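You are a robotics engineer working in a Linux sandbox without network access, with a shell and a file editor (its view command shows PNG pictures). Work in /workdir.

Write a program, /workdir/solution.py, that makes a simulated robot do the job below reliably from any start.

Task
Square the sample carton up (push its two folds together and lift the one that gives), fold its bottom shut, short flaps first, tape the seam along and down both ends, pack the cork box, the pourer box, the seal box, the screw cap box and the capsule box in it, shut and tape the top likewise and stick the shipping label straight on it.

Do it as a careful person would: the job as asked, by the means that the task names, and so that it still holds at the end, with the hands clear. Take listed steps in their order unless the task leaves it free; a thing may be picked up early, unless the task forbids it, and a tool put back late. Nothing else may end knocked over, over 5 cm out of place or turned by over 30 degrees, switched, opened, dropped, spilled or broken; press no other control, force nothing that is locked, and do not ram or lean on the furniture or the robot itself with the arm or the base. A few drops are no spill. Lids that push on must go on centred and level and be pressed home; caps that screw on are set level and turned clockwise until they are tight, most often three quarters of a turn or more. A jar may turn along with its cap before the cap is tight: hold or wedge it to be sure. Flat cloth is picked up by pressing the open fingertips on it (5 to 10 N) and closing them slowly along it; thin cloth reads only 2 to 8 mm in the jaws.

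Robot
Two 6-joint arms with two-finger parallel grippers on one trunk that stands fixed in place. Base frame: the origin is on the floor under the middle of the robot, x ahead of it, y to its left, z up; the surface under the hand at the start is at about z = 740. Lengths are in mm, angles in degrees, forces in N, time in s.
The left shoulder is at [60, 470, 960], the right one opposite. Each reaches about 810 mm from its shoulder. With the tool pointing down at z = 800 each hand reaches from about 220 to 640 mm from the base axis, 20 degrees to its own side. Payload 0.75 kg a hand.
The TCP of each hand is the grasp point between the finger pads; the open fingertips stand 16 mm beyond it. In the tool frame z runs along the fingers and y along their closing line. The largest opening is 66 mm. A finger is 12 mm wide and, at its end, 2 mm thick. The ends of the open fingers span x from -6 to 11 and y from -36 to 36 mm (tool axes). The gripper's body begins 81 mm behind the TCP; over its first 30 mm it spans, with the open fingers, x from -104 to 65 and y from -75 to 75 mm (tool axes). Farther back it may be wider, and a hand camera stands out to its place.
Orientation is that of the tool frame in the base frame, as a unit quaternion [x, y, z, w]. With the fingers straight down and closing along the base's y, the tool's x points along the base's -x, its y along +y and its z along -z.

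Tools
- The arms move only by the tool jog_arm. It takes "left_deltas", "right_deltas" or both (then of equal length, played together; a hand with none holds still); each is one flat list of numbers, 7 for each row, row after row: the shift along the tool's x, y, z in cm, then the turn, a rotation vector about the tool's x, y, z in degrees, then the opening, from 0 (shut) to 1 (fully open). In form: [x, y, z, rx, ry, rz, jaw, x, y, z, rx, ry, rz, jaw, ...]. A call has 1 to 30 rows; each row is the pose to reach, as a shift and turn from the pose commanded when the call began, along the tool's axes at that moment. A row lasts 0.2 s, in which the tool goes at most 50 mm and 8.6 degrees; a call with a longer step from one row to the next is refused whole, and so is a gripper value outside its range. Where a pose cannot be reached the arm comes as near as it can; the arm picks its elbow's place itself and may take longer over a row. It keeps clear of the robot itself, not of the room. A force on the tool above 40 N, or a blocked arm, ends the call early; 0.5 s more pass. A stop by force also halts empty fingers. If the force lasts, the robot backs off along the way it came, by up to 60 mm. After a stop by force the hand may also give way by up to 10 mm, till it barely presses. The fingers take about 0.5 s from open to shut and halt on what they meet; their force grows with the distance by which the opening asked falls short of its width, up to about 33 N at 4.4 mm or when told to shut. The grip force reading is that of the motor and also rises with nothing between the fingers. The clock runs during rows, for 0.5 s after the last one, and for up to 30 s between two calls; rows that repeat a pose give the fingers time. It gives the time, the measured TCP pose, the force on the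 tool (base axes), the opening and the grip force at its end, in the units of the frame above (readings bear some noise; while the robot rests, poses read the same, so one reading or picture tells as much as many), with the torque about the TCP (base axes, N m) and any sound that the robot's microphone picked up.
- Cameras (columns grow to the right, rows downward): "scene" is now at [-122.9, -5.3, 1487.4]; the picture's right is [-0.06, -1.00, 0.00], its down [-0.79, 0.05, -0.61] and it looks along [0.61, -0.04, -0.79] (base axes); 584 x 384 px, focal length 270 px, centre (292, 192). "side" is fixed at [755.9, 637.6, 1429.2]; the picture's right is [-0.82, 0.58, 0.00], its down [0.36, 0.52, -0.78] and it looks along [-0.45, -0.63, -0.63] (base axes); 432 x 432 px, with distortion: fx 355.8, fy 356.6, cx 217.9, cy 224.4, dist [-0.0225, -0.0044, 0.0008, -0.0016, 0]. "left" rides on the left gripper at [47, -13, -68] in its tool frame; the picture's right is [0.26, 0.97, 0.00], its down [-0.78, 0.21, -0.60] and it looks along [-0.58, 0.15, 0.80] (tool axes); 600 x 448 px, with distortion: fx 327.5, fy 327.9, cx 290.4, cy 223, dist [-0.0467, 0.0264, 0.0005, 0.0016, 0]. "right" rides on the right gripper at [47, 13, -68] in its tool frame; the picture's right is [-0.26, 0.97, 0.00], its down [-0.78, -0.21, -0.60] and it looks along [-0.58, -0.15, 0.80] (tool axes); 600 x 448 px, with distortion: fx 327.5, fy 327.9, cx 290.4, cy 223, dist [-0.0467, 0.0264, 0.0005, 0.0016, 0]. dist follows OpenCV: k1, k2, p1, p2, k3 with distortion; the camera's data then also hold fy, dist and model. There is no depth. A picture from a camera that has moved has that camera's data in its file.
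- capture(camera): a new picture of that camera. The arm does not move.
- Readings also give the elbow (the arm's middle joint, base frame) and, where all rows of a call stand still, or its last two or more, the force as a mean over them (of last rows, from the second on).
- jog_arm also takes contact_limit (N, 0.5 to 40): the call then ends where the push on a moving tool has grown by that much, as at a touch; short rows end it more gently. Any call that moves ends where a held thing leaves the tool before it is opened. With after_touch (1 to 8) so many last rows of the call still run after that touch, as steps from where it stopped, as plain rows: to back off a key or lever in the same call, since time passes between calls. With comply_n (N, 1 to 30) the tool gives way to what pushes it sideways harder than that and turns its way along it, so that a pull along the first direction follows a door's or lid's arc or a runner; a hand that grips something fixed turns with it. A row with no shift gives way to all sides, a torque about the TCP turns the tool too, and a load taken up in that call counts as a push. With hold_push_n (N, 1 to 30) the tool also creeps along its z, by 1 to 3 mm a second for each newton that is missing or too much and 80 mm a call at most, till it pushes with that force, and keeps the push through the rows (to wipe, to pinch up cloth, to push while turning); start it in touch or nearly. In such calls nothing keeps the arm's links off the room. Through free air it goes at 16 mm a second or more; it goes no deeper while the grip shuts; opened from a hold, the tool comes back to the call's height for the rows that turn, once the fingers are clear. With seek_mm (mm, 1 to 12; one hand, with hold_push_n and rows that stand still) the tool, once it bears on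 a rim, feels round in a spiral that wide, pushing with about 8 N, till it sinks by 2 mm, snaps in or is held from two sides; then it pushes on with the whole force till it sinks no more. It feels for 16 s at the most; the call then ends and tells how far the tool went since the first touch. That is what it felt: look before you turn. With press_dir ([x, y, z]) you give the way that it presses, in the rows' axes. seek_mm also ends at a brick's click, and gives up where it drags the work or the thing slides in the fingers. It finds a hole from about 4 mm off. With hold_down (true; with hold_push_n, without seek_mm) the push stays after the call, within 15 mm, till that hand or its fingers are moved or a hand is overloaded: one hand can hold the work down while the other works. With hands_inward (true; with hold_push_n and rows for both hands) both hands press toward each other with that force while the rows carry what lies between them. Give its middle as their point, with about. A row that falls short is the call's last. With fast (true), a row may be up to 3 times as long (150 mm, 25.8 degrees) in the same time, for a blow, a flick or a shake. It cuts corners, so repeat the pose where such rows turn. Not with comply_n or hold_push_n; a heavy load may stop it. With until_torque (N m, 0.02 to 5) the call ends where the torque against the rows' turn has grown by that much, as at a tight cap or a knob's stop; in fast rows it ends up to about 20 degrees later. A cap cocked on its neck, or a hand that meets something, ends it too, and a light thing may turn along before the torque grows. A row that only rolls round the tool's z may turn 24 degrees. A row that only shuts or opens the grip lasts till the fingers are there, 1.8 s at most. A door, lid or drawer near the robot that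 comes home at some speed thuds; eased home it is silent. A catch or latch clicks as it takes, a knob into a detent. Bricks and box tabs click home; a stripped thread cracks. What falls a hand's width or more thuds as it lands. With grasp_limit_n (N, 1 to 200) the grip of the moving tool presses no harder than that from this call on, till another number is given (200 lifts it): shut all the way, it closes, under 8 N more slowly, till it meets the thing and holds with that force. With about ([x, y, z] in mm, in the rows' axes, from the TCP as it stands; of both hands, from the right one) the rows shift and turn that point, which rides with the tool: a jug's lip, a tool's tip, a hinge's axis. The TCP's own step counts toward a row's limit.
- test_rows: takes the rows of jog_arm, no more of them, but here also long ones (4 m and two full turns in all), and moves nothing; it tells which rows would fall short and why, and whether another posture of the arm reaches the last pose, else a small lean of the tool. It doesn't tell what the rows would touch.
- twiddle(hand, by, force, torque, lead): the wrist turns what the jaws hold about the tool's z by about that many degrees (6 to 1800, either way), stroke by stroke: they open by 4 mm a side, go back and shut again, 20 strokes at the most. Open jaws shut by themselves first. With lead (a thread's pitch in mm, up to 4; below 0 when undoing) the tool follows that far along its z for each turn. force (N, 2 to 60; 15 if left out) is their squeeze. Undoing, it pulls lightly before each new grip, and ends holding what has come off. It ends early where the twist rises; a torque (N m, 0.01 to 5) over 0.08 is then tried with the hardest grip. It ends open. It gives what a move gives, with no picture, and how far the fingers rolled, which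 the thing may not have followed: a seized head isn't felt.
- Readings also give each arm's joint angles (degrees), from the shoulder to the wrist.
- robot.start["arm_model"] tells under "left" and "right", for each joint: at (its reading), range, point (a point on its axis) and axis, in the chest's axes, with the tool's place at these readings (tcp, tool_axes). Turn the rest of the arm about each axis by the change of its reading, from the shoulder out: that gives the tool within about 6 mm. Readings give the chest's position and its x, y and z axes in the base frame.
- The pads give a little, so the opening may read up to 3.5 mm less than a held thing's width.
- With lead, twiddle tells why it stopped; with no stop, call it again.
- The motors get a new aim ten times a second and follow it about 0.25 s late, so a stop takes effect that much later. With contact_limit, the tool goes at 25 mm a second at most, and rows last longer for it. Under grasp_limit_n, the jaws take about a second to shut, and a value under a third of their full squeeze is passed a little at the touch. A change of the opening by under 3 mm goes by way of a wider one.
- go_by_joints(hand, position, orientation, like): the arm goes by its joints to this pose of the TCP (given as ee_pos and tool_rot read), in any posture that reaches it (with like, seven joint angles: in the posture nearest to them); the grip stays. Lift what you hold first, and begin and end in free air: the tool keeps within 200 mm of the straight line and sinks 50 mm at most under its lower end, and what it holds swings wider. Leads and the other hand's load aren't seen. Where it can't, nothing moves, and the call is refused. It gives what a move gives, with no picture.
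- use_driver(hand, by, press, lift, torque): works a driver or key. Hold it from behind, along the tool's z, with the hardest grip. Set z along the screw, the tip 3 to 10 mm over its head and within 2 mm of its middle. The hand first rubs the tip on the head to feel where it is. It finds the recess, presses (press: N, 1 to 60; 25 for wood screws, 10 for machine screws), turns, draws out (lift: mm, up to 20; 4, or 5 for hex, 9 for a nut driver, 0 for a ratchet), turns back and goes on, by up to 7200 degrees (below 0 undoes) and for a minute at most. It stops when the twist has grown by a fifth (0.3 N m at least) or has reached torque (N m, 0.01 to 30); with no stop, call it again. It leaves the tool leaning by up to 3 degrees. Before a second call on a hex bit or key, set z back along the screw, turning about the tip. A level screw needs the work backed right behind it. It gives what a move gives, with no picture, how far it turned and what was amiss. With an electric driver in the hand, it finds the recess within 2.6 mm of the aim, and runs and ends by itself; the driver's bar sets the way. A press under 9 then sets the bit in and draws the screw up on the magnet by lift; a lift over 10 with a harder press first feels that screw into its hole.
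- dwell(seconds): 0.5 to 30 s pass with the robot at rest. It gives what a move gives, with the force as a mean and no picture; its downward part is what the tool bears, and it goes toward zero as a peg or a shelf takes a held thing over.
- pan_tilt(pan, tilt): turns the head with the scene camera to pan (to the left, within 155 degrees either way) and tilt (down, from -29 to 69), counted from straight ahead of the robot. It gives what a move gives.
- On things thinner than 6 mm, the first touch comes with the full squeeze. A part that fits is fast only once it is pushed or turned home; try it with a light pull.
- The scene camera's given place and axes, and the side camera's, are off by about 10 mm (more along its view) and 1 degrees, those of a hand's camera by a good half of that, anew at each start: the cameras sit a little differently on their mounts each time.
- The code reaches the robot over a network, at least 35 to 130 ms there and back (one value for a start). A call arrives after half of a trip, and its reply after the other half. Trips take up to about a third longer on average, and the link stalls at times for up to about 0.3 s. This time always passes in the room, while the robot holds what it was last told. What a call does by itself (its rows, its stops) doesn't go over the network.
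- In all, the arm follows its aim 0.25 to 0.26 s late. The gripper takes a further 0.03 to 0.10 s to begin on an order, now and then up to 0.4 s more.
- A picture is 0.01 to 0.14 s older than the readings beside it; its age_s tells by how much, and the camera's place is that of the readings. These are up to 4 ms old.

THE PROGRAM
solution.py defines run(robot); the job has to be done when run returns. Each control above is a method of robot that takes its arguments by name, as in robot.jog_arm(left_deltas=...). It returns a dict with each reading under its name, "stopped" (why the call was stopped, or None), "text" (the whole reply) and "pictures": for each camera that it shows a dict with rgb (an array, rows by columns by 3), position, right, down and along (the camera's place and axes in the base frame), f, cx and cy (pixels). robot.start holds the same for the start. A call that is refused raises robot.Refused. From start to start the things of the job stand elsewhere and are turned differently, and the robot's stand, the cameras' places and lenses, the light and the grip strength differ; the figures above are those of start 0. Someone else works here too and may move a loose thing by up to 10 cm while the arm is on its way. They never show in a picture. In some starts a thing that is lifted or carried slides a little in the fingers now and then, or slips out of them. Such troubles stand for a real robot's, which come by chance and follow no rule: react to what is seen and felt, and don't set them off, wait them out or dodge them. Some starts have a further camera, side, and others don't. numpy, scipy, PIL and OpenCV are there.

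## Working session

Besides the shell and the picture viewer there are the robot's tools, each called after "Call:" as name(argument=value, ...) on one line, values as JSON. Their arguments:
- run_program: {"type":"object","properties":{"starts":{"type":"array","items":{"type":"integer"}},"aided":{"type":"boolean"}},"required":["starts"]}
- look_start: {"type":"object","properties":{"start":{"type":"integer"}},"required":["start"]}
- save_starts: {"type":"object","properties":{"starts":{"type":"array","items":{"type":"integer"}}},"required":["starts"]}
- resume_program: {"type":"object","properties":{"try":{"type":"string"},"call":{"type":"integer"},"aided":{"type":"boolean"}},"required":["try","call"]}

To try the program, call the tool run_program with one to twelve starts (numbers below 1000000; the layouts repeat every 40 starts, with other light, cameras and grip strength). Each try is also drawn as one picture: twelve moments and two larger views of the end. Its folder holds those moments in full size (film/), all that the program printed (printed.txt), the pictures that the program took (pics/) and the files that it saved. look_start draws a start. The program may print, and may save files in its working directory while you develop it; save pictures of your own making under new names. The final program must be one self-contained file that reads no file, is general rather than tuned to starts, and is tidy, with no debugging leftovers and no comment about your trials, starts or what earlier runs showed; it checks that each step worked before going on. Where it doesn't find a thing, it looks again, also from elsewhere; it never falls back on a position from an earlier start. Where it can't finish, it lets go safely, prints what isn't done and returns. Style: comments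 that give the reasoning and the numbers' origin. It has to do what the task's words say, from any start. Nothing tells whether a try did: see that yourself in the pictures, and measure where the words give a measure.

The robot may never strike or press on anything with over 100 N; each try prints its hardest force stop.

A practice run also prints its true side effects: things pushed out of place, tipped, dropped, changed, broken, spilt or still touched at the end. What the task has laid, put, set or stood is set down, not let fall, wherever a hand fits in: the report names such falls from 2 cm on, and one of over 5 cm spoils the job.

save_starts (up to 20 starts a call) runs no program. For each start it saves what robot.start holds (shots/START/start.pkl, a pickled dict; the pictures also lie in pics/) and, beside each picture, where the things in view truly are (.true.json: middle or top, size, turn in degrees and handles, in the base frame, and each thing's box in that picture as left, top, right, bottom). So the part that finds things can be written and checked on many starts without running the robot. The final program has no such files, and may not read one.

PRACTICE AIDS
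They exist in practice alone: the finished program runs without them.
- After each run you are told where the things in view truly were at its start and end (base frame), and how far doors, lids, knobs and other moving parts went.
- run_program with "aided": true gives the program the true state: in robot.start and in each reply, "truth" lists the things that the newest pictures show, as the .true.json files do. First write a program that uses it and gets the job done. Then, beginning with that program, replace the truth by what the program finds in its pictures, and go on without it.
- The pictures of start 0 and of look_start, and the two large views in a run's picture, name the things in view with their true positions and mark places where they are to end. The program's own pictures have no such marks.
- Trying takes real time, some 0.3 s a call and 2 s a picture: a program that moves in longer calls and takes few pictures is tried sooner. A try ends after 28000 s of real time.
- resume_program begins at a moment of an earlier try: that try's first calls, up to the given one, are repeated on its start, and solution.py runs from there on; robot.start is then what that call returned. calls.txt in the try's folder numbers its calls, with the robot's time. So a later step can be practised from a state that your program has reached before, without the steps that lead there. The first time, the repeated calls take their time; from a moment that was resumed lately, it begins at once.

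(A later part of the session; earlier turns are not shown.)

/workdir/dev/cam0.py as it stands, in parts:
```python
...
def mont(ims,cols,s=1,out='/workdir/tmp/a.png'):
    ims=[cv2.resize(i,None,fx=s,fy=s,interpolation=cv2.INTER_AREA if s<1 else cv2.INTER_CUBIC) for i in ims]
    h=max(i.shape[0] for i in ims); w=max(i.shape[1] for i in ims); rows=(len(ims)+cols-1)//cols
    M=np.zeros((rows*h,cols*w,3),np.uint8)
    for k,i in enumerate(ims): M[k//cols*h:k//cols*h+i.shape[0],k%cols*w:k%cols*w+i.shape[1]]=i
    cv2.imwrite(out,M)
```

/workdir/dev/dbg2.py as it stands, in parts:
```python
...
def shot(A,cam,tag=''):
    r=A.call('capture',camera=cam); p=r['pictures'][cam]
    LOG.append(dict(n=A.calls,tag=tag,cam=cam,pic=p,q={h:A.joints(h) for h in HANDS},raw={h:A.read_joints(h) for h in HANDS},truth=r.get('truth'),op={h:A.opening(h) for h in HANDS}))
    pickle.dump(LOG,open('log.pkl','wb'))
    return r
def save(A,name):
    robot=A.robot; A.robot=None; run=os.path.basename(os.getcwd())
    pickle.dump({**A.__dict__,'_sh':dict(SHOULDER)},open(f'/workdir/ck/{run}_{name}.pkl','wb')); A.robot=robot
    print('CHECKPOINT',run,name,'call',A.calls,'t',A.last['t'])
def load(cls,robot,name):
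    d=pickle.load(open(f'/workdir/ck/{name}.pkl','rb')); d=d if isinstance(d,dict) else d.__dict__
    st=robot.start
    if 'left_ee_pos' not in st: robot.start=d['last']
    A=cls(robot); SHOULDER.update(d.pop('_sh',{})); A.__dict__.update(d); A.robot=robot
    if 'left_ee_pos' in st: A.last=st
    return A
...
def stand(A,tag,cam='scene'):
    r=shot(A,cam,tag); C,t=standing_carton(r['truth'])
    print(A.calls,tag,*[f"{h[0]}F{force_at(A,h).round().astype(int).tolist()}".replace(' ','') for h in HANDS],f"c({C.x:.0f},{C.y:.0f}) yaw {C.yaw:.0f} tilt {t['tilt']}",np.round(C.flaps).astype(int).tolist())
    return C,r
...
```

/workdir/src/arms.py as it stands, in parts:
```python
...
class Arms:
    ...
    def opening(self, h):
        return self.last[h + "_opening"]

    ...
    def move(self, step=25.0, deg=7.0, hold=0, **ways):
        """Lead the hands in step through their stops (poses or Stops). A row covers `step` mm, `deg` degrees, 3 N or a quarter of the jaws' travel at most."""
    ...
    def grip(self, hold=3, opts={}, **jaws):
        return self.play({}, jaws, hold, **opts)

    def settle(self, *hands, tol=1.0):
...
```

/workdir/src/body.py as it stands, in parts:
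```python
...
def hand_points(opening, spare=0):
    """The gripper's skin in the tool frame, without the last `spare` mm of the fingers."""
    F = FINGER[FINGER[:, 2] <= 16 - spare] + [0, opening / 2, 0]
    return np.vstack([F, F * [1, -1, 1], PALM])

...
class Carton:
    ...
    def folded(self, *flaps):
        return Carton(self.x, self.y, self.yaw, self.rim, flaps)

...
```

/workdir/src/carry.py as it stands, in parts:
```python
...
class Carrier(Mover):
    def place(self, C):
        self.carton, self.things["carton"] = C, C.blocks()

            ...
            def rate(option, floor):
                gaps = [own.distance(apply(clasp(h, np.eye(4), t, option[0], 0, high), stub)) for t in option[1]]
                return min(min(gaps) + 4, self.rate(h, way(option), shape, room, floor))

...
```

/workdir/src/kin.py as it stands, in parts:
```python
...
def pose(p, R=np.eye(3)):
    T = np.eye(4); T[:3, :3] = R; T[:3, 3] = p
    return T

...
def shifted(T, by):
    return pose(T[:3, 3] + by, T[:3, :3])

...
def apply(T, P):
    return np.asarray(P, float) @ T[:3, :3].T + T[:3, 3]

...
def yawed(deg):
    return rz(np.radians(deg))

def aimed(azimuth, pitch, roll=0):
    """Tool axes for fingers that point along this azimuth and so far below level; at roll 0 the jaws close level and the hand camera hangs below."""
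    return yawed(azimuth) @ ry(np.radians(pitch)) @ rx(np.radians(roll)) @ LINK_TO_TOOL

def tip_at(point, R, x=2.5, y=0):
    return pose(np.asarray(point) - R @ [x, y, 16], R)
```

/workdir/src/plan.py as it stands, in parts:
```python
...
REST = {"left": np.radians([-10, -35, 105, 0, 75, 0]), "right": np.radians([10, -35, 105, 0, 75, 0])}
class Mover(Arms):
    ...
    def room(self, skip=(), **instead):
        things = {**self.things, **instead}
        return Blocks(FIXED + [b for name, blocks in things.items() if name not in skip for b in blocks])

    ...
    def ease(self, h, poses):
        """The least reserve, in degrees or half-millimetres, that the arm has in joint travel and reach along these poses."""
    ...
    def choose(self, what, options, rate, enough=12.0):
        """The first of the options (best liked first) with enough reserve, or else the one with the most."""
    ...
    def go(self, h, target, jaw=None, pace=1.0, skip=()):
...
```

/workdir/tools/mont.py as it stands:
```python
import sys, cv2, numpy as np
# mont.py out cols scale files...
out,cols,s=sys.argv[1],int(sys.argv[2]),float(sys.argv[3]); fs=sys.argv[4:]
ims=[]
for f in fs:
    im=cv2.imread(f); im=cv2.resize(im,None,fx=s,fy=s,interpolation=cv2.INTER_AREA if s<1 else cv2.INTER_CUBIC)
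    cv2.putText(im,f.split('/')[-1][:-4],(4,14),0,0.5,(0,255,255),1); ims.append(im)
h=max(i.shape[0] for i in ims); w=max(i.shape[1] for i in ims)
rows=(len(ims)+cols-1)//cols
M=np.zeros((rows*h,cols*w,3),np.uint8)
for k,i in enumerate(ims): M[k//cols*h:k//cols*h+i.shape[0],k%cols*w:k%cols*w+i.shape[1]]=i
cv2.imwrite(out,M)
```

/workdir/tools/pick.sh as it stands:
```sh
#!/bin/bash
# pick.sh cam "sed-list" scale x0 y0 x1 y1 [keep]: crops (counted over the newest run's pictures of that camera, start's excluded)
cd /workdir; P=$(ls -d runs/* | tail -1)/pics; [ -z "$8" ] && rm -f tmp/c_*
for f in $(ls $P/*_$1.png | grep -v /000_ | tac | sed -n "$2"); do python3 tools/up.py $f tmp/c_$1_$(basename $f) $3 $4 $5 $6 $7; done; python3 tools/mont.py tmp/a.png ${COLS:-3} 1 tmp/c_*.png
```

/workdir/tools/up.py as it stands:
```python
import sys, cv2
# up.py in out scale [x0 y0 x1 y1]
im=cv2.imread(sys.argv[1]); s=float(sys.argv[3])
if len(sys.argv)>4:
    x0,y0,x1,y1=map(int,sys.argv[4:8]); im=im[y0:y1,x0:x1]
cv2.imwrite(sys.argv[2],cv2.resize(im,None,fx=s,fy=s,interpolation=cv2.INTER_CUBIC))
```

View /workdir/tmp/a.png

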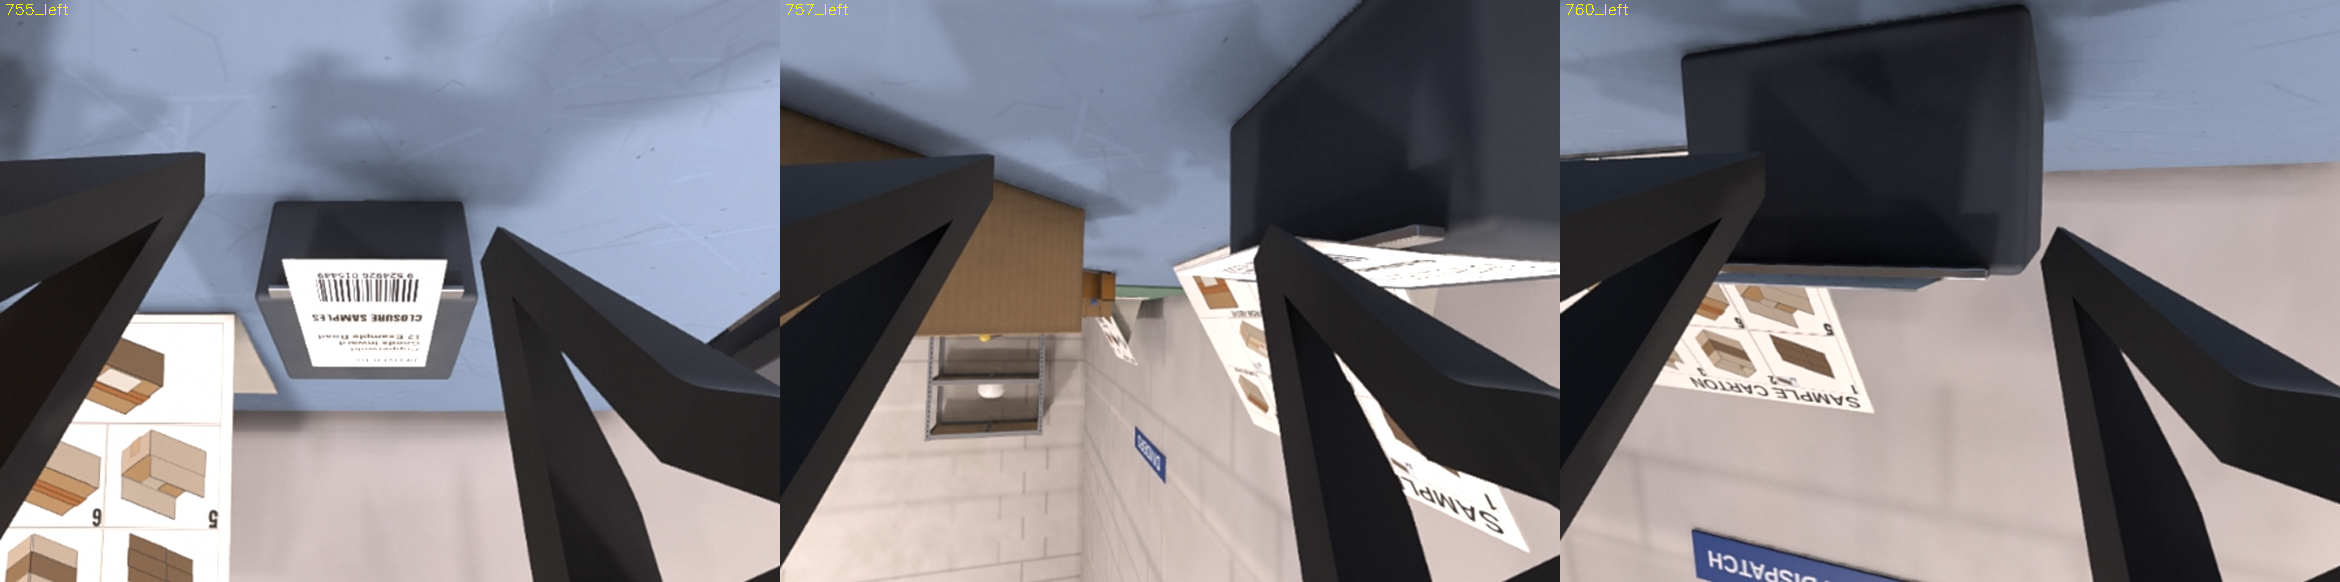

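```bash
cd /workdir; cat > solution.py <<'E'
import sys; sys.path[:0]=['/workdir/dev']
from dbg2 import *
from handle import *
def lab(A,tag,cam='side'):
    r=shot(A,cam); t=[t for t in r['truth'] if t['name']=='shipping label']
    print(A.calls,tag,[(x['centre'],x['size'],x['yaw'],x['tilt'],x['foot_top_z']) for x in t],A.opening('left'),apply(A.tcp('left'),[2.5,0,16]).round())
def run(robot):
    A=load(Taper,robot,'060_start8_end'); A.calls=648; C=A.carton; h='left'
    A.go('right',REST['right'])
    L=pose([605,60,815.],yawed(0))
    way=lambda roll,p:[L@tip_at([-57+13-b,0,0],aimed(0,p,roll)) for b in (40,0)]
    roll=A.choose('label',(90,-90),lambda r,f:A.ease(h,way(r,16)))
    a,b=way(roll,16)
    A.go(h,a,jaw=0.35); A.settle(h); lab(A,'near'); A.move(left=b,step=10); A.settle(h); lab(A,'at','left'); save(A,'at')
    A.grip(left=0.0); lab(A,'grip'); shot(A,'left')
    for z in (5,15,30,60,110):
        A.move(left=shifted(b,[-z/3,0,z]),step=8); lab(A,z)
    shot(A,'left'); shot(A,'scene'); save(A,'end')
E
```

```text
(no output)
```

Call:
resume_program(try="060_start8", call=648, aided=true)

```text
start 8: the program ran to its end; ended at 998 s after 26 calls; force stops 0; side effects: sample label is still touched; picture: runs/062_start8/film.png
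truly, at the start (base frame, mm): sample carton middle [445.0, -165.0, 742.0], turned -90.0 degrees; cork box middle [326.0, 32.0, 759.0], turned -162.0 degrees; sample carton inside top [400.0, -165.0, 828.0], turned -90.0 degrees; pourer box middle [420.0, 50.0, 760.0], turned -93.0 degrees; seal box middle [342.0, 160.0, 757.0], turned -141.0 degrees; screw cap box middle [372.0, 253.0, 758.0], turned -11.0 degrees; capsule box middle [498.0, 204.0, 760.0], turned -21.0 degrees; shipping label middle [605.0, 60.0, 815.0], turned -90.0 degrees; sample carton left bottom flap middle [355.0, -130.0, 749.0], turned to 0.0 degrees (shut 90.0, open 0.0); sample carton front bottom flap middle [351.0, -165.0, 742.0], turned to 0.0 degrees (shut 90.0, open 0.0); sample carton left wall middle [445.0, -130.0, 749.0], turned to 2.0 degrees (shut 90.0, open 0.0); sample carton left top flap middle [535.0, -130.0, 749.0], turned to 0.0 degrees (shut 90.0, open 0.0); sample carton back bottom flap middle [351.0, -335.0, 752.0], turned to 0.0 degrees (shut 90.0, open 0.0); sample carton front top flap middle [539.0, -165.0, 742.0], turned to 0.0 degrees (shut 90.0, open 0.0); sample carton back wall middle [445.0, -335.0, 752.0], turned to 178.0 degrees (shut 90.0, open 0.0); sample carton right bottom flap middle [355.0, -370.0, 745.0], turned to -0.0 degrees (shut 90.0, open 0.0)
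truly, at the end (base frame, mm): shipping label middle [563.0, 62.0, 902.0], turned -90.0 degrees; label feeder middle [631.0, 60.0, 777.0], turned -90.0 degrees; sample carton front top flap middle [409.0, -134.0, 843.0], turned to 90.2 degrees (shut 90.0, open 0.0); sample carton left top flap middle [322.0, -116.0, 839.0], turned to 90.0 degrees (shut 90.0, open 0.0); sample carton left wall middle [289.0, -88.0, 792.0], turned to 89.6 degrees (shut 90.0, open 0.0); sample carton right top flap middle [441.0, -219.0, 839.0], turned to 90.0 degrees (shut 90.0, open 0.0); sample carton back top flap middle [353.0, -201.0, 843.0], turned to 90.1 degrees (shut 90.0, open 0.0); sample carton right wall middle [473.0, -247.0, 792.0], turned to 89.6 degrees (shut 90.0, open 0.0); sample carton back wall middle [325.0, -234.0, 792.0], turned to 90.4 degrees (shut 90.0, open 0.0)
truly, parts that move: sample carton left bottom flap turns from 90 (shut) to 0 (open) degrees: 0 at the start, 0 to 0 on the way, 0 at the end; sample carton front bottom flap turns from 90 (shut) to 0 (open) degrees: 0 at the start, 0 to 0 on the way, 0 at the end; sample carton left wall turns from 90 (shut) to 0 (open) degrees: 2 at the start, 2 to 89.6 on the way, 89.6 at the end; sample carton left top flap turns from 90 (shut) to 0 (open) degrees: 0 at the start, 0 to 90 on the way, 90 at the end; sample carton back bottom flap turns from 90 (shut) to 0 (open) degrees: 0 at the start, 0 to 0 on the way, 0 at the end; sample carton front top flap turns from 90 (shut) to 0 (open) degrees: 0 at the start, 0 to 90.3 on the way, 90.2 at the end; sample carton back wall turns from 90 (shut) to 0 (open) degrees: 178 at the start, 90.4 to 178 on the way, 90.4 at the end; sample carton right bottom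 flap turns from 90 (shut) to 0 (open) degrees: -0 at the start, -0 to -0 on the way, -0 at the end
  plan label 90 12.2
654 near [([605.0, 60.0, 815.0], [76.0, 114.0, 0.0], -90.0, 0, [814.0, 816.0])] 22.9 [522.  59. 815.]
659 at [([605.0, 60.0, 815.0], [76.0, 114.0, 0.0], -90.0, 0, [814.0, 816.0])] 22.9 [561.  60. 813.]
CHECKPOINT 062_start8 at call 659 t 989.3
661 grip [([605.0, 60.0, 817.0], [76.0, 114.0, 0.0], -90.0, 0, [815.0, 819.0])] 1.6 [562.  59. 817.]
664 5 [([605.0, 61.0, 820.0], [76.0, 114.0, 0.0], -90.0, 0, [815.0, 826.0])] 0.3 [561.  61. 822.]
666 15 [([600.0, 61.0, 824.0], [76.0, 114.0, 0.0], -90.0, 10, [815.0, 834.0])] 0.0 [557.  61. 830.]
668 30 [([593.0, 62.0, 832.0], [76.0, 114.0, 0.0], -90.0, 19, [815.0, 850.0])] 0.0 [552.  61. 846.]
670 60 [([579.0, 61.0, 853.0], [76.0, 114.0, 0.0], -90.0, 31, [826.0, 879.0])] 0.0 [542.  61. 875.]
672 110 [([563.0, 62.0, 902.0], [76.0, 114.0, 0.0], -90.0, 31, [875.0, 928.0])] 0.0 [525.  62. 924.]
CHECKPOINT 062_start8 end call 674 t 998.1
```

```bash
cd /workdir; COLS=4 tools/pick.sh side '1,7p' 3 150 110 330 270; cp tmp/a.png tmp/b.png;  python3 tools/mont.py tmp/c.png 3 1.2 $(ls runs/062_start8/pics/*left.png | tail -3); python3 tools/mont.py tmp/a.png 1 1 tmp/b.png tmp/c.png
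```

```text
(no output)
```

View /workdir/tmp/a.png

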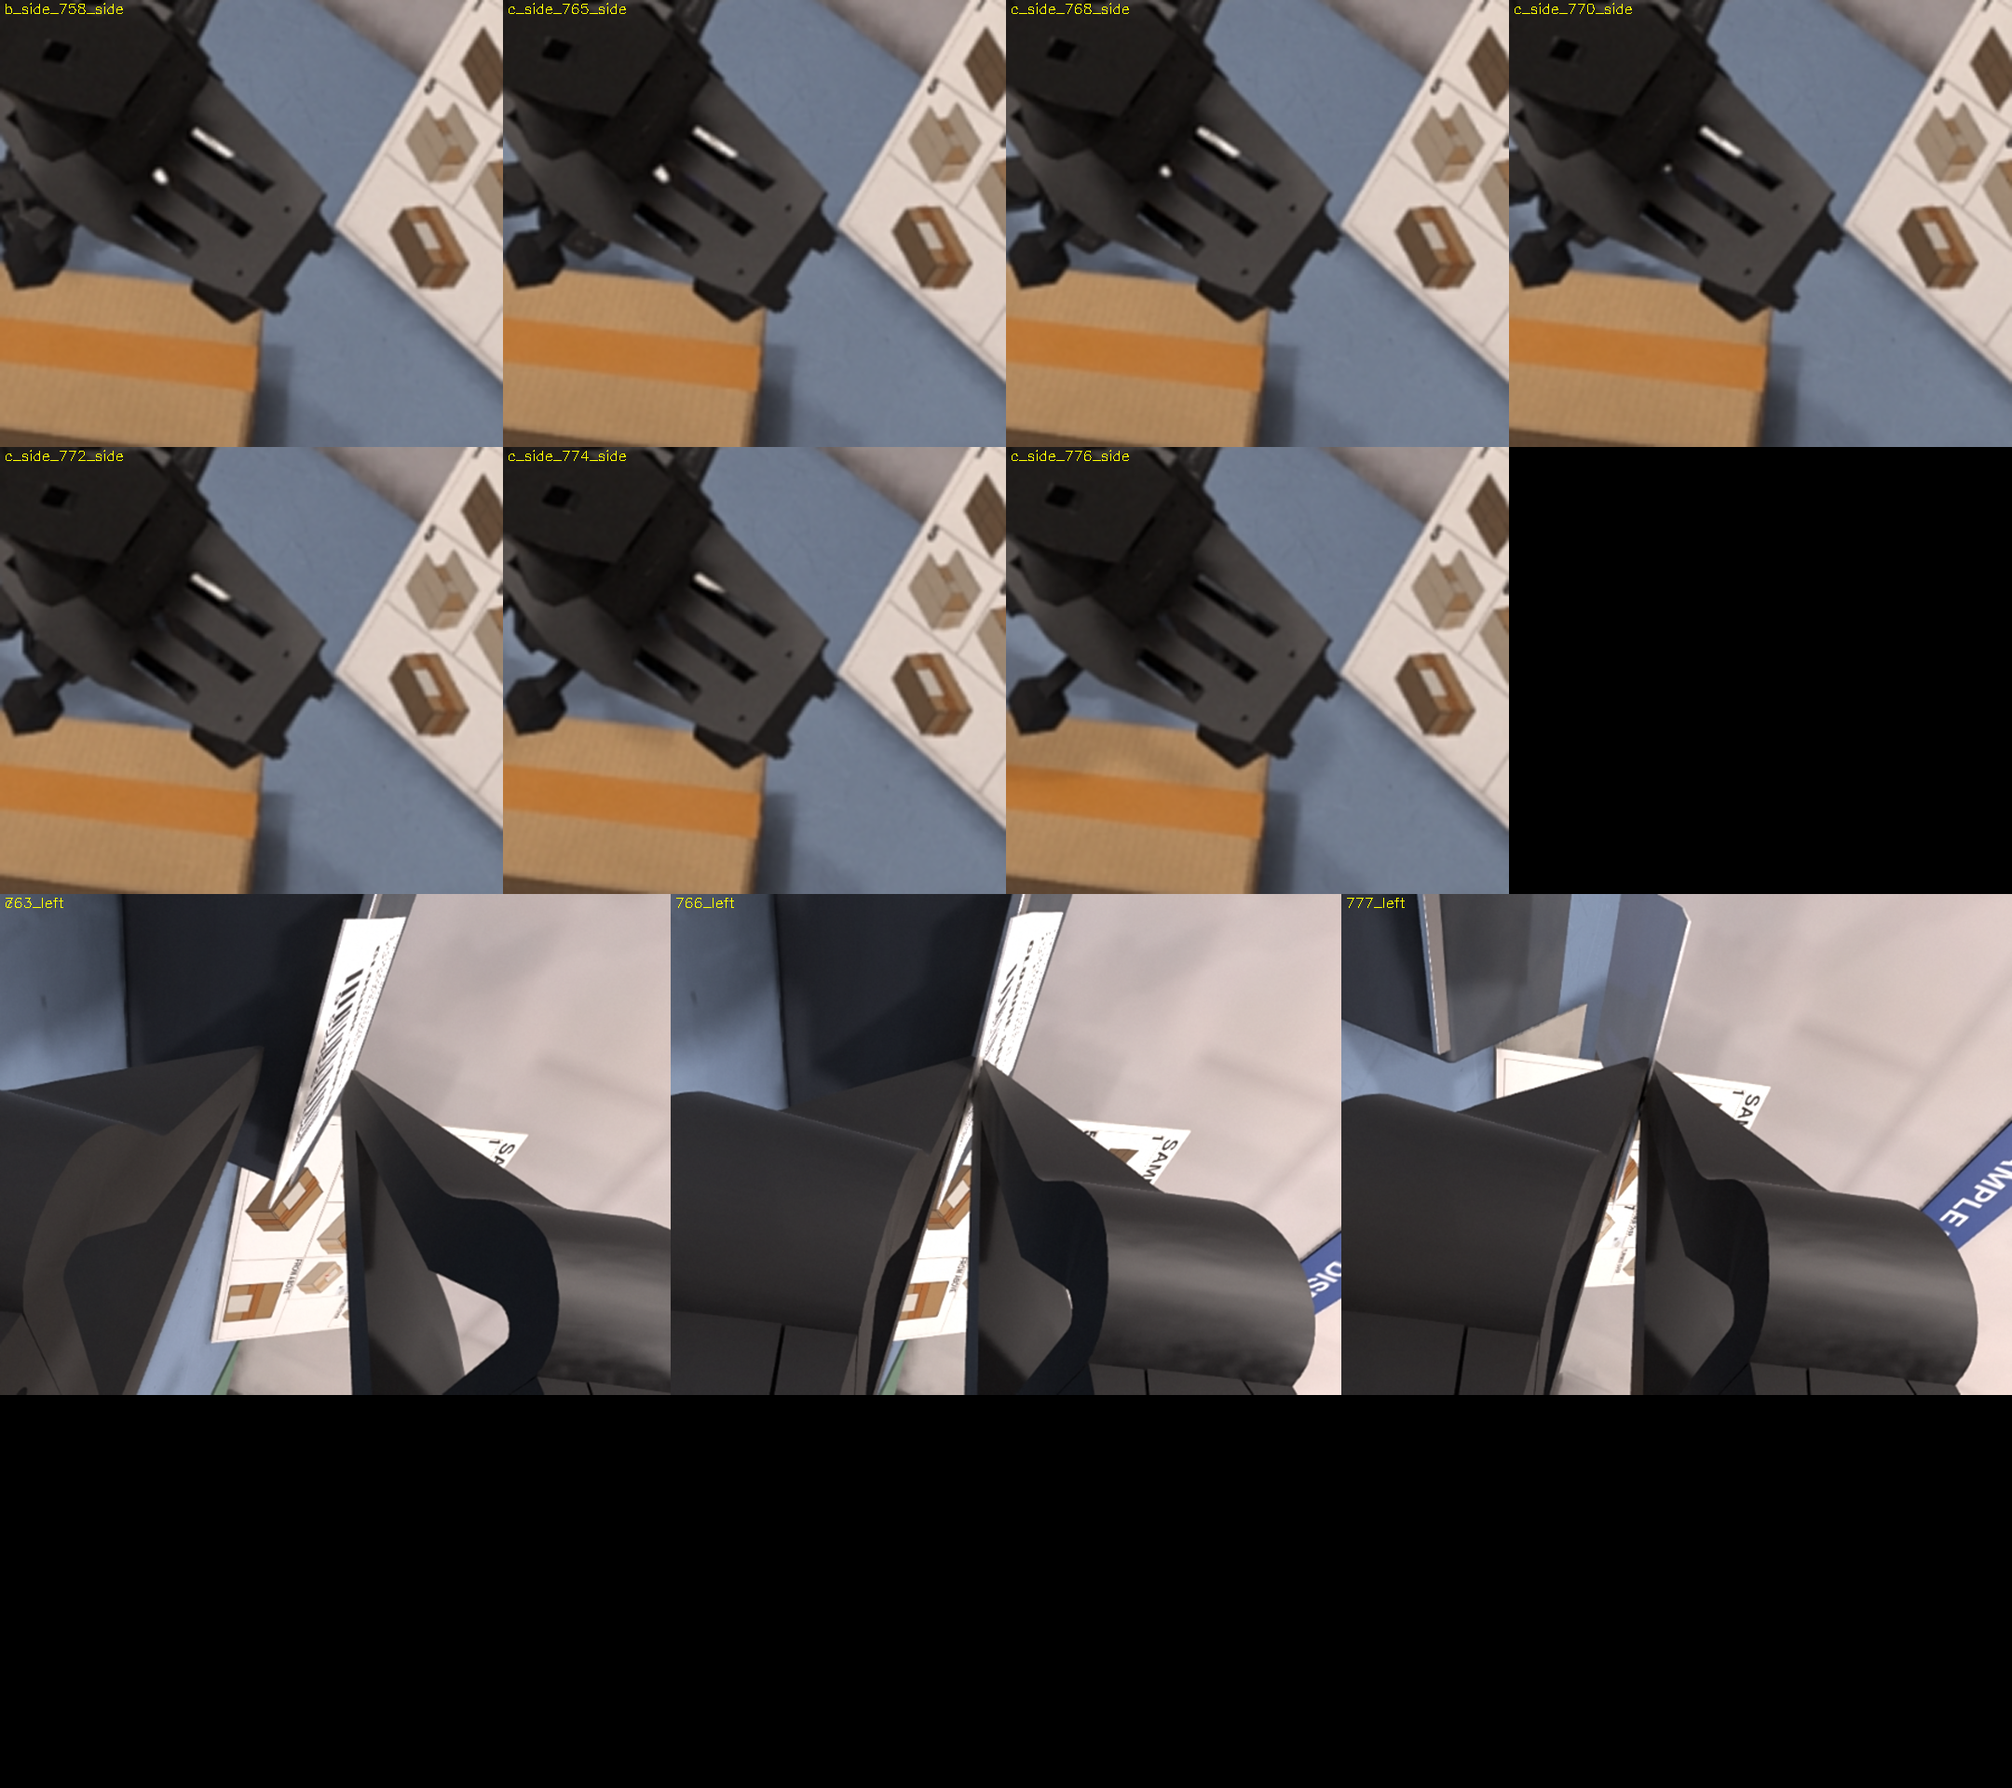

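```bash
cd /workdir
cat > solution.py <<'E'
import sys; sys.path[:0]=['/workdir/dev']
from dbg2 import *
from handle import *
def lab(A,tag,cam='scene'):
    r=shot(A,cam); t=[t for t in r['truth'] if t['name']=='shipping label']; C=A.carton
    print(A.calls,tag,[(apply(inv(C.T),x['centre']).round(),x['yaw']-C.yaw,x['tilt'],x['foot_top_z']) for x in t],A.opening('left'),apply(inv(C.T)@A.tcp('left'),[2.5,0,16]).round())
def run(robot):
    A=load(Taper,robot,'062_start8_end'); A.calls=674; h='left'
    C,r=stand(A,'s'); A.place(C.folded(90,90,90,90)); V=43
    at=lambda u,z,p:tip_at(C.at(u,V,z),aimed(C.yaw,p,90))
    A.go(h,at(-30,80,16)); A.settle(h); lab(A,'over')
    for o in ((-30,52,16),(-36,38,19),(-41,22,24),(-43,10,27)):
        A.move(left=at(*o),step=6); lab(A,o)
    shot(A,'side'); save(A,'laid')
    pr=lambda u,z:tip_at(C.at(u,V,z),aimed(C.yaw+135,55,0))
    R=A.choose('press',[(az,p,ro) for az in (135,160,110,180,90) for p in (55,45) for ro in (0,180)],lambda o,f:A.rate('right',[tip_at(C.at(u,V,30),aimed(C.yaw+o[0],*o[1:])) for u in (45,0)],hand_points(0),A.room(),f,A.goal['left']))
    pr=lambda u,z:tip_at(C.at(u,V,z),aimed(C.yaw+R[0],*R[1:]))
    A.go('right',pr(35,30),jaw=0.0); A.settle('right'); A.move(right=[pr(35,4),Stop(push=-5*UP)],step=8); lab(A,'pressed'); shot(A,'right'); save(A,'pressed')
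    A.grip(left=0.15); lab(A,'open'); shot(A,'right')
    for u in (-55,-70,-100): A.move(left=at(u,10,27),step=6); lab(A,u)
    shot(A,'right'); shot(A,'left'); save(A,'end')
E
```

```text
(no output)
```

Call:
resume_program(try="062_start8", call=674, aided=true)

```text
start 8: the program crashed; ended at 999 s after 1 calls; force stops 0; side effects: sample label is still touched; picture: runs/063_start8/film.png
truly, at the start (base frame, mm): sample carton middle [445.0, -165.0, 742.0], turned -90.0 degrees; cork box middle [326.0, 32.0, 759.0], turned -162.0 degrees; sample carton inside top [400.0, -165.0, 828.0], turned -90.0 degrees; pourer box middle [420.0, 50.0, 760.0], turned -93.0 degrees; seal box middle [342.0, 160.0, 757.0], turned -141.0 degrees; screw cap box middle [372.0, 253.0, 758.0], turned -11.0 degrees; capsule box middle [498.0, 204.0, 760.0], turned -21.0 degrees; shipping label middle [605.0, 60.0, 815.0], turned -90.0 degrees; sample carton left bottom flap middle [355.0, -130.0, 749.0], turned to 0.0 degrees (shut 90.0, open 0.0); sample carton front bottom flap middle [351.0, -165.0, 742.0], turned to 0.0 degrees (shut 90.0, open 0.0); sample carton left wall middle [445.0, -130.0, 749.0], turned to 2.0 degrees (shut 90.0, open 0.0); sample carton left top flap middle [535.0, -130.0, 749.0], turned to 0.0 degrees (shut 90.0, open 0.0); sample carton back bottom flap middle [351.0, -335.0, 752.0], turned to 0.0 degrees (shut 90.0, open 0.0); sample carton front top flap middle [539.0, -165.0, 742.0], turned to 0.0 degrees (shut 90.0, open 0.0); sample carton back wall middle [445.0, -335.0, 752.0], turned to 178.0 degrees (shut 90.0, open 0.0); sample carton right bottom flap middle [355.0, -370.0, 745.0], turned to -0.0 degrees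 (shut 90.0, open 0.0)
truly, at the end (base frame, mm): shipping label middle [563.0, 62.0, 902.0], turned -90.0 degrees; label feeder middle [631.0, 60.0, 777.0], turned -90.0 degrees; sample carton front top flap middle [409.0, -134.0, 843.0], turned to 90.2 degrees (shut 90.0, open 0.0); sample carton left top flap middle [322.0, -116.0, 839.0], turned to 90.0 degrees (shut 90.0, open 0.0); sample carton left wall middle [289.0, -88.0, 792.0], turned to 89.6 degrees (shut 90.0, open 0.0); sample carton right top flap middle [441.0, -219.0, 839.0], turned to 90.0 degrees (shut 90.0, open 0.0); sample carton back top flap middle [353.0, -201.0, 843.0], turned to 90.1 degrees (shut 90.0, open 0.0); sample carton right wall middle [473.0, -247.0, 792.0], turned to 89.6 degrees (shut 90.0, open 0.0); sample carton back wall middle [325.0, -234.0, 792.0], turned to 90.4 degrees (shut 90.0, open 0.0)
truly, parts that move: sample carton left bottom flap turns from 90 (shut) to 0 (open) degrees: 0 at the start, 0 to 0 on the way, 0 at the end; sample carton front bottom flap turns from 90 (shut) to 0 (open) degrees: 0 at the start, 0 to 0 on the way, 0 at the end; sample carton left wall turns from 90 (shut) to 0 (open) degrees: 2 at the start, 2 to 89.6 on the way, 89.6 at the end; sample carton left top flap turns from 90 (shut) to 0 (open) degrees: 0 at the start, 0 to 90 on the way, 90 at the end; sample carton back bottom flap turns from 90 (shut) to 0 (open) degrees: 0 at the start, 0 to 0 on the way, 0 at the end; sample carton front top flap turns from 90 (shut) to 0 (open) degrees: 0 at the start, 0 to 90.3 on the way, 90.2 at the end; sample carton back wall turns from 90 (shut) to 0 (open) degrees: 178 at the start, 90.4 to 178 on the way, 90.4 at the end; sample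 carton right bottom flap turns from 90 (shut) to 0 (open) degrees: -0 at the start, -0 to -0 on the way, -0 at the end
Traceback (most recent call last):
  File "solution.py", line 9, in run
    C,r=stand(A,'s'); A.place(C.folded(90,90,90,90)); V=43
        ~~~~~^^^^^^^
  File "/workdir/dev/dbg2.py", line 94, in stand
    r=shot(A,cam,tag); C,t=standing_carton(r['truth'])
                           ~~~~~~~~~~~~~~~^^^^^^^^^^^^
  File "/workdir/dev/dbg2.py", line 89, in standing_carton
    t=[t for t in truth if t['name']=='sample carton'][0]; up=t['centre'][2]<835; p=parts(truth)
      ~~~~~~~~~~~~~~~~~~~~~~~~~~~~~~~~~~~~~~~~~~~~~~~~^^^
IndexError: list index out of range
```

```bash
cd /workdir; P=runs/063_start8/pics; python3 tools/mont.py tmp/a.png 3 1.1 $(ls $P/*right.png | tail -3) $(ls $P/*left.png | tail -1) $(ls $P/*side.png | tail -1) $(ls $P/*scene.png | tail -1)
```

```text
ls: cannot access 'runs/063_start8/pics/*right.png': No such file or directory
ls: cannot access 'runs/063_start8/pics/*left.png': No such file or directory
ls: cannot access 'runs/063_start8/pics/*side.png': No such file or directory
```

View /workdir/tmp/a.png

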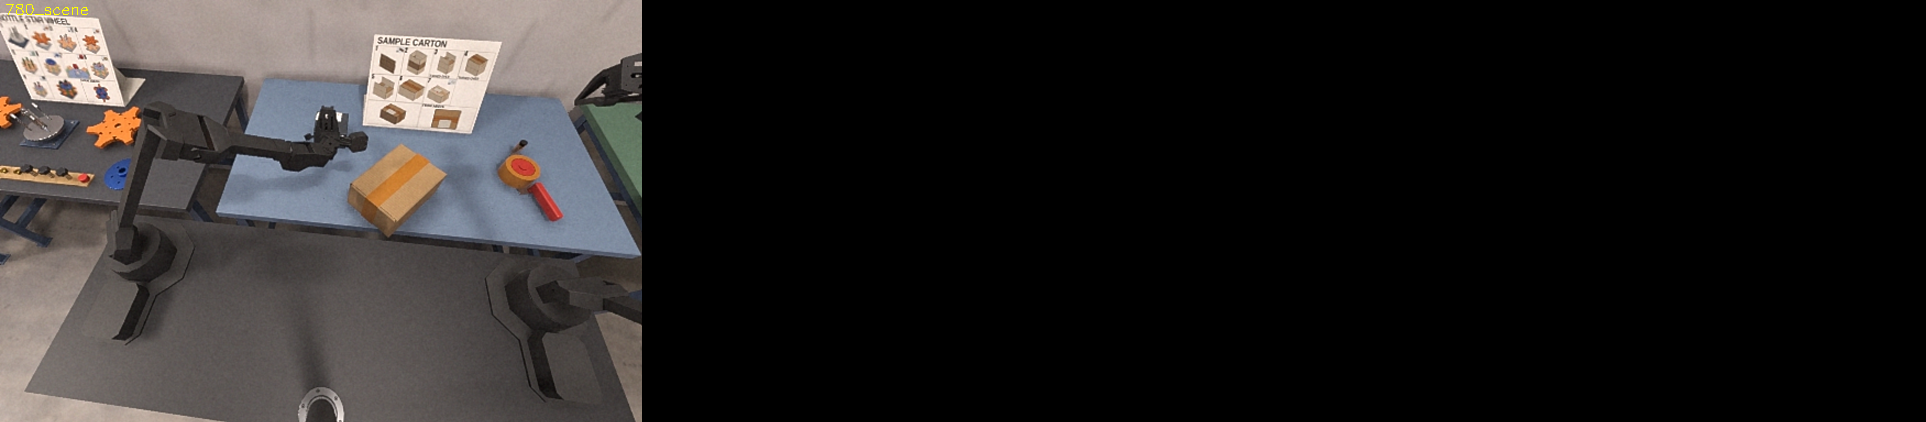

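```bash
cd /workdir; sed -i "s/C,r=stand(A,'s')/C,r=state(A,'s')/" solution.py; cat > tools/last.sh <<'E'
#!/bin/bash
# last.sh cols scale cam:n ... -> tmp/a.png from the newest run (or $RUN)
R=${RUN:-$(ls -d /workdir/runs/* | tail -1)}; c=$1; s=$2; shift 2; F=""
for a in "$@"; do F="$F $(ls $R/pics/*_${a%%:*}.png | sort -V | tail -${a##*:})"; done
python3 /workdir/tools/mont.py /workdir/tmp/a.png $c $s $F
E
chmod +x tools/last.sh
```

```text
(no output)
```

Call:
resume_program(try="062_start8", call=674, aided=true)

```text
start 8: the program ran to its end; ended at 1025 s after 33 calls; force stops 0; side effects: sample label is still touched; picture: runs/064_start8/film.png
truly, at the start (base frame, mm): sample carton middle [445.0, -165.0, 742.0], turned -90.0 degrees; cork box middle [326.0, 32.0, 759.0], turned -162.0 degrees; sample carton inside top [400.0, -165.0, 828.0], turned -90.0 degrees; pourer box middle [420.0, 50.0, 760.0], turned -93.0 degrees; seal box middle [342.0, 160.0, 757.0], turned -141.0 degrees; screw cap box middle [372.0, 253.0, 758.0], turned -11.0 degrees; capsule box middle [498.0, 204.0, 760.0], turned -21.0 degrees; shipping label middle [605.0, 60.0, 815.0], turned -90.0 degrees; sample carton left bottom flap middle [355.0, -130.0, 749.0], turned to 0.0 degrees (shut 90.0, open 0.0); sample carton front bottom flap middle [351.0, -165.0, 742.0], turned to 0.0 degrees (shut 90.0, open 0.0); sample carton left wall middle [445.0, -130.0, 749.0], turned to 2.0 degrees (shut 90.0, open 0.0); sample carton left top flap middle [535.0, -130.0, 749.0], turned to 0.0 degrees (shut 90.0, open 0.0); sample carton back bottom flap middle [351.0, -335.0, 752.0], turned to 0.0 degrees (shut 90.0, open 0.0); sample carton front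 top flap middle [539.0, -165.0, 742.0], turned to 0.0 degrees (shut 90.0, open 0.0); sample carton back wall middle [445.0, -335.0, 752.0], turned to 178.0 degrees (shut 90.0, open 0.0); sample carton right bottom flap middle [355.0, -370.0, 745.0], turned to -0.0 degrees (shut 90.0, open 0.0)
truly, at the end (base frame, mm): sample carton middle [437.0, -101.0, 792.0], turned -41.0 degrees; shipping label middle [408.0, -135.0, 846.0], turned -131.0 degrees; sample carton front top flap middle [409.0, -134.0, 843.0], turned to 90.2 degrees (shut 90.0, open 0.0); sample carton left top flap middle [322.0, -116.0, 839.0], turned to 90.0 degrees (shut 90.0, open 0.0); sample carton right top flap middle [441.0, -219.0, 839.0], turned to 90.0 degrees (shut 90.0, open 0.0); sample carton left wall middle [289.0, -88.0, 792.0], turned to 89.6 degrees (shut 90.0, open 0.0); sample carton back top flap middle [353.0, -201.0, 843.0], turned to 90.0 degrees (shut 90.0, open 0.0); sample carton right wall middle [473.0, -247.0, 792.0], turned to 89.6 degrees (shut 90.0, open 0.0); sample carton front bottom flap middle [409.0, -134.0, 742.0], turned to 90.0 degrees (shut 90.0, open 0.0); sample carton back wall middle [325.0, -234.0, 792.0], turned to 90.4 degrees (shut 90.0, open 0.0); label feeder middle [631.0, 60.0, 777.0], turned -90.0 degrees; leaflet middle [809.0, -270.0, 873.0], turned -90.0 degrees
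truly, parts that move: sample carton left bottom flap turns from 90 (shut) to 0 (open) degrees: 0 at the start, 0 to 0 on the way, 0 at the end; sample carton front bottom flap turns from 90 (shut) to 0 (open) degrees: 0 at the start, 0 to 90 on the way, 90 at the end; sample carton left wall turns from 90 (shut) to 0 (open) degrees: 2 at the start, 2 to 89.6 on the way, 89.6 at the end; sample carton left top flap turns from 90 (shut) to 0 (open) degrees: 0 at the start, 0 to 90 on the way, 90 at the end; sample carton back bottom flap turns from 90 (shut) to 0 (open) degrees: 0 at the start, 0 to 0 on the way, 0 at the end; sample carton front top flap turns from 90 (shut) to 0 (open) degrees: 0 at the start, 0 to 90.2 on the way, 90.2 at the end; sample carton back wall turns from 90 (shut) to 0 (open) degrees: 178 at the start, 90.4 to 178 on the way, 90.4 at the end; sample carton right bottom flap turns from 90 (shut) to 0 (open) degrees: -0 at the start, -0 to -0 on the way, -0 at the end
675 s lF[-2,2,0] rF[-2,1,2] c[381, -168, 792] yaw -40.7 tilt 0.0 th 89.6 [90, 90, 90, 90]
680 over [(array([ 7., 44., 58.]), -90.25063635576618, 31, [874.0, 927.0])] 0.0 [-31.  44.  80.]
682 (-30, 52, 16) [(array([ 6., 44., 28.]), -89.25063635576618, 32, [845.0, 898.0])] 0.0 [-32.  44.  51.]
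684 (-36, 38, 19) [(array([ 5., 42., 22.]), -90.25063635576618, 22, [845.0, 885.0])] 0.0 [-36.  42.  38.]
686 (-41, 22, 24) [(array([ 1., 43., 14.]), -90.25063635576618, 10, [844.0, 869.0])] 0.0 [-42.  42.  21.]
688 (-43, 10, 27) [(array([ 0., 42., 10.]), -90.25063635576618, 1, [844.0, 862.0])] 0.0 [-43.  42.  12.]
CHECKPOINT 064_start8 laid call 689 t 1009.7
  plan press (135, 55, 0) 21.7
695 pressed [(array([ 1., 43., 10.]), -90.25063635576618, 0, [844.0, 862.0])] 0.0 [-42.  42.  13.]
CHECKPOINT 064_start8 pressed call 696 t 1018.4
698 open [(array([-0., 43.,  7.]), -90.25063635576618, 0, [844.0, 856.0])] 10.2 [-42.  42.  12.]
701 -55 [(array([-1., 42.,  3.]), -90.25063635576618, 0, [844.0, 848.0])] 10.2 [-55.  43.   8.]
703 -70 [(array([-1., 42.,  3.]), -90.25063635576618, 0, [844.0, 847.0])] 10.2 [-70.  44.   8.]
705 -100 [(array([-1., 42.,  3.]), -90.25063635576618, 0, [844.0, 847.0])] 10.2 [-100.   45.    8.]
CHECKPOINT 064_start8 end call 707 t 1024.8
```

```bash
cd /workdir; tools/last.sh 3 1.1 right:3 left:1 side:1 scene:1
```

```text
(no output)
```

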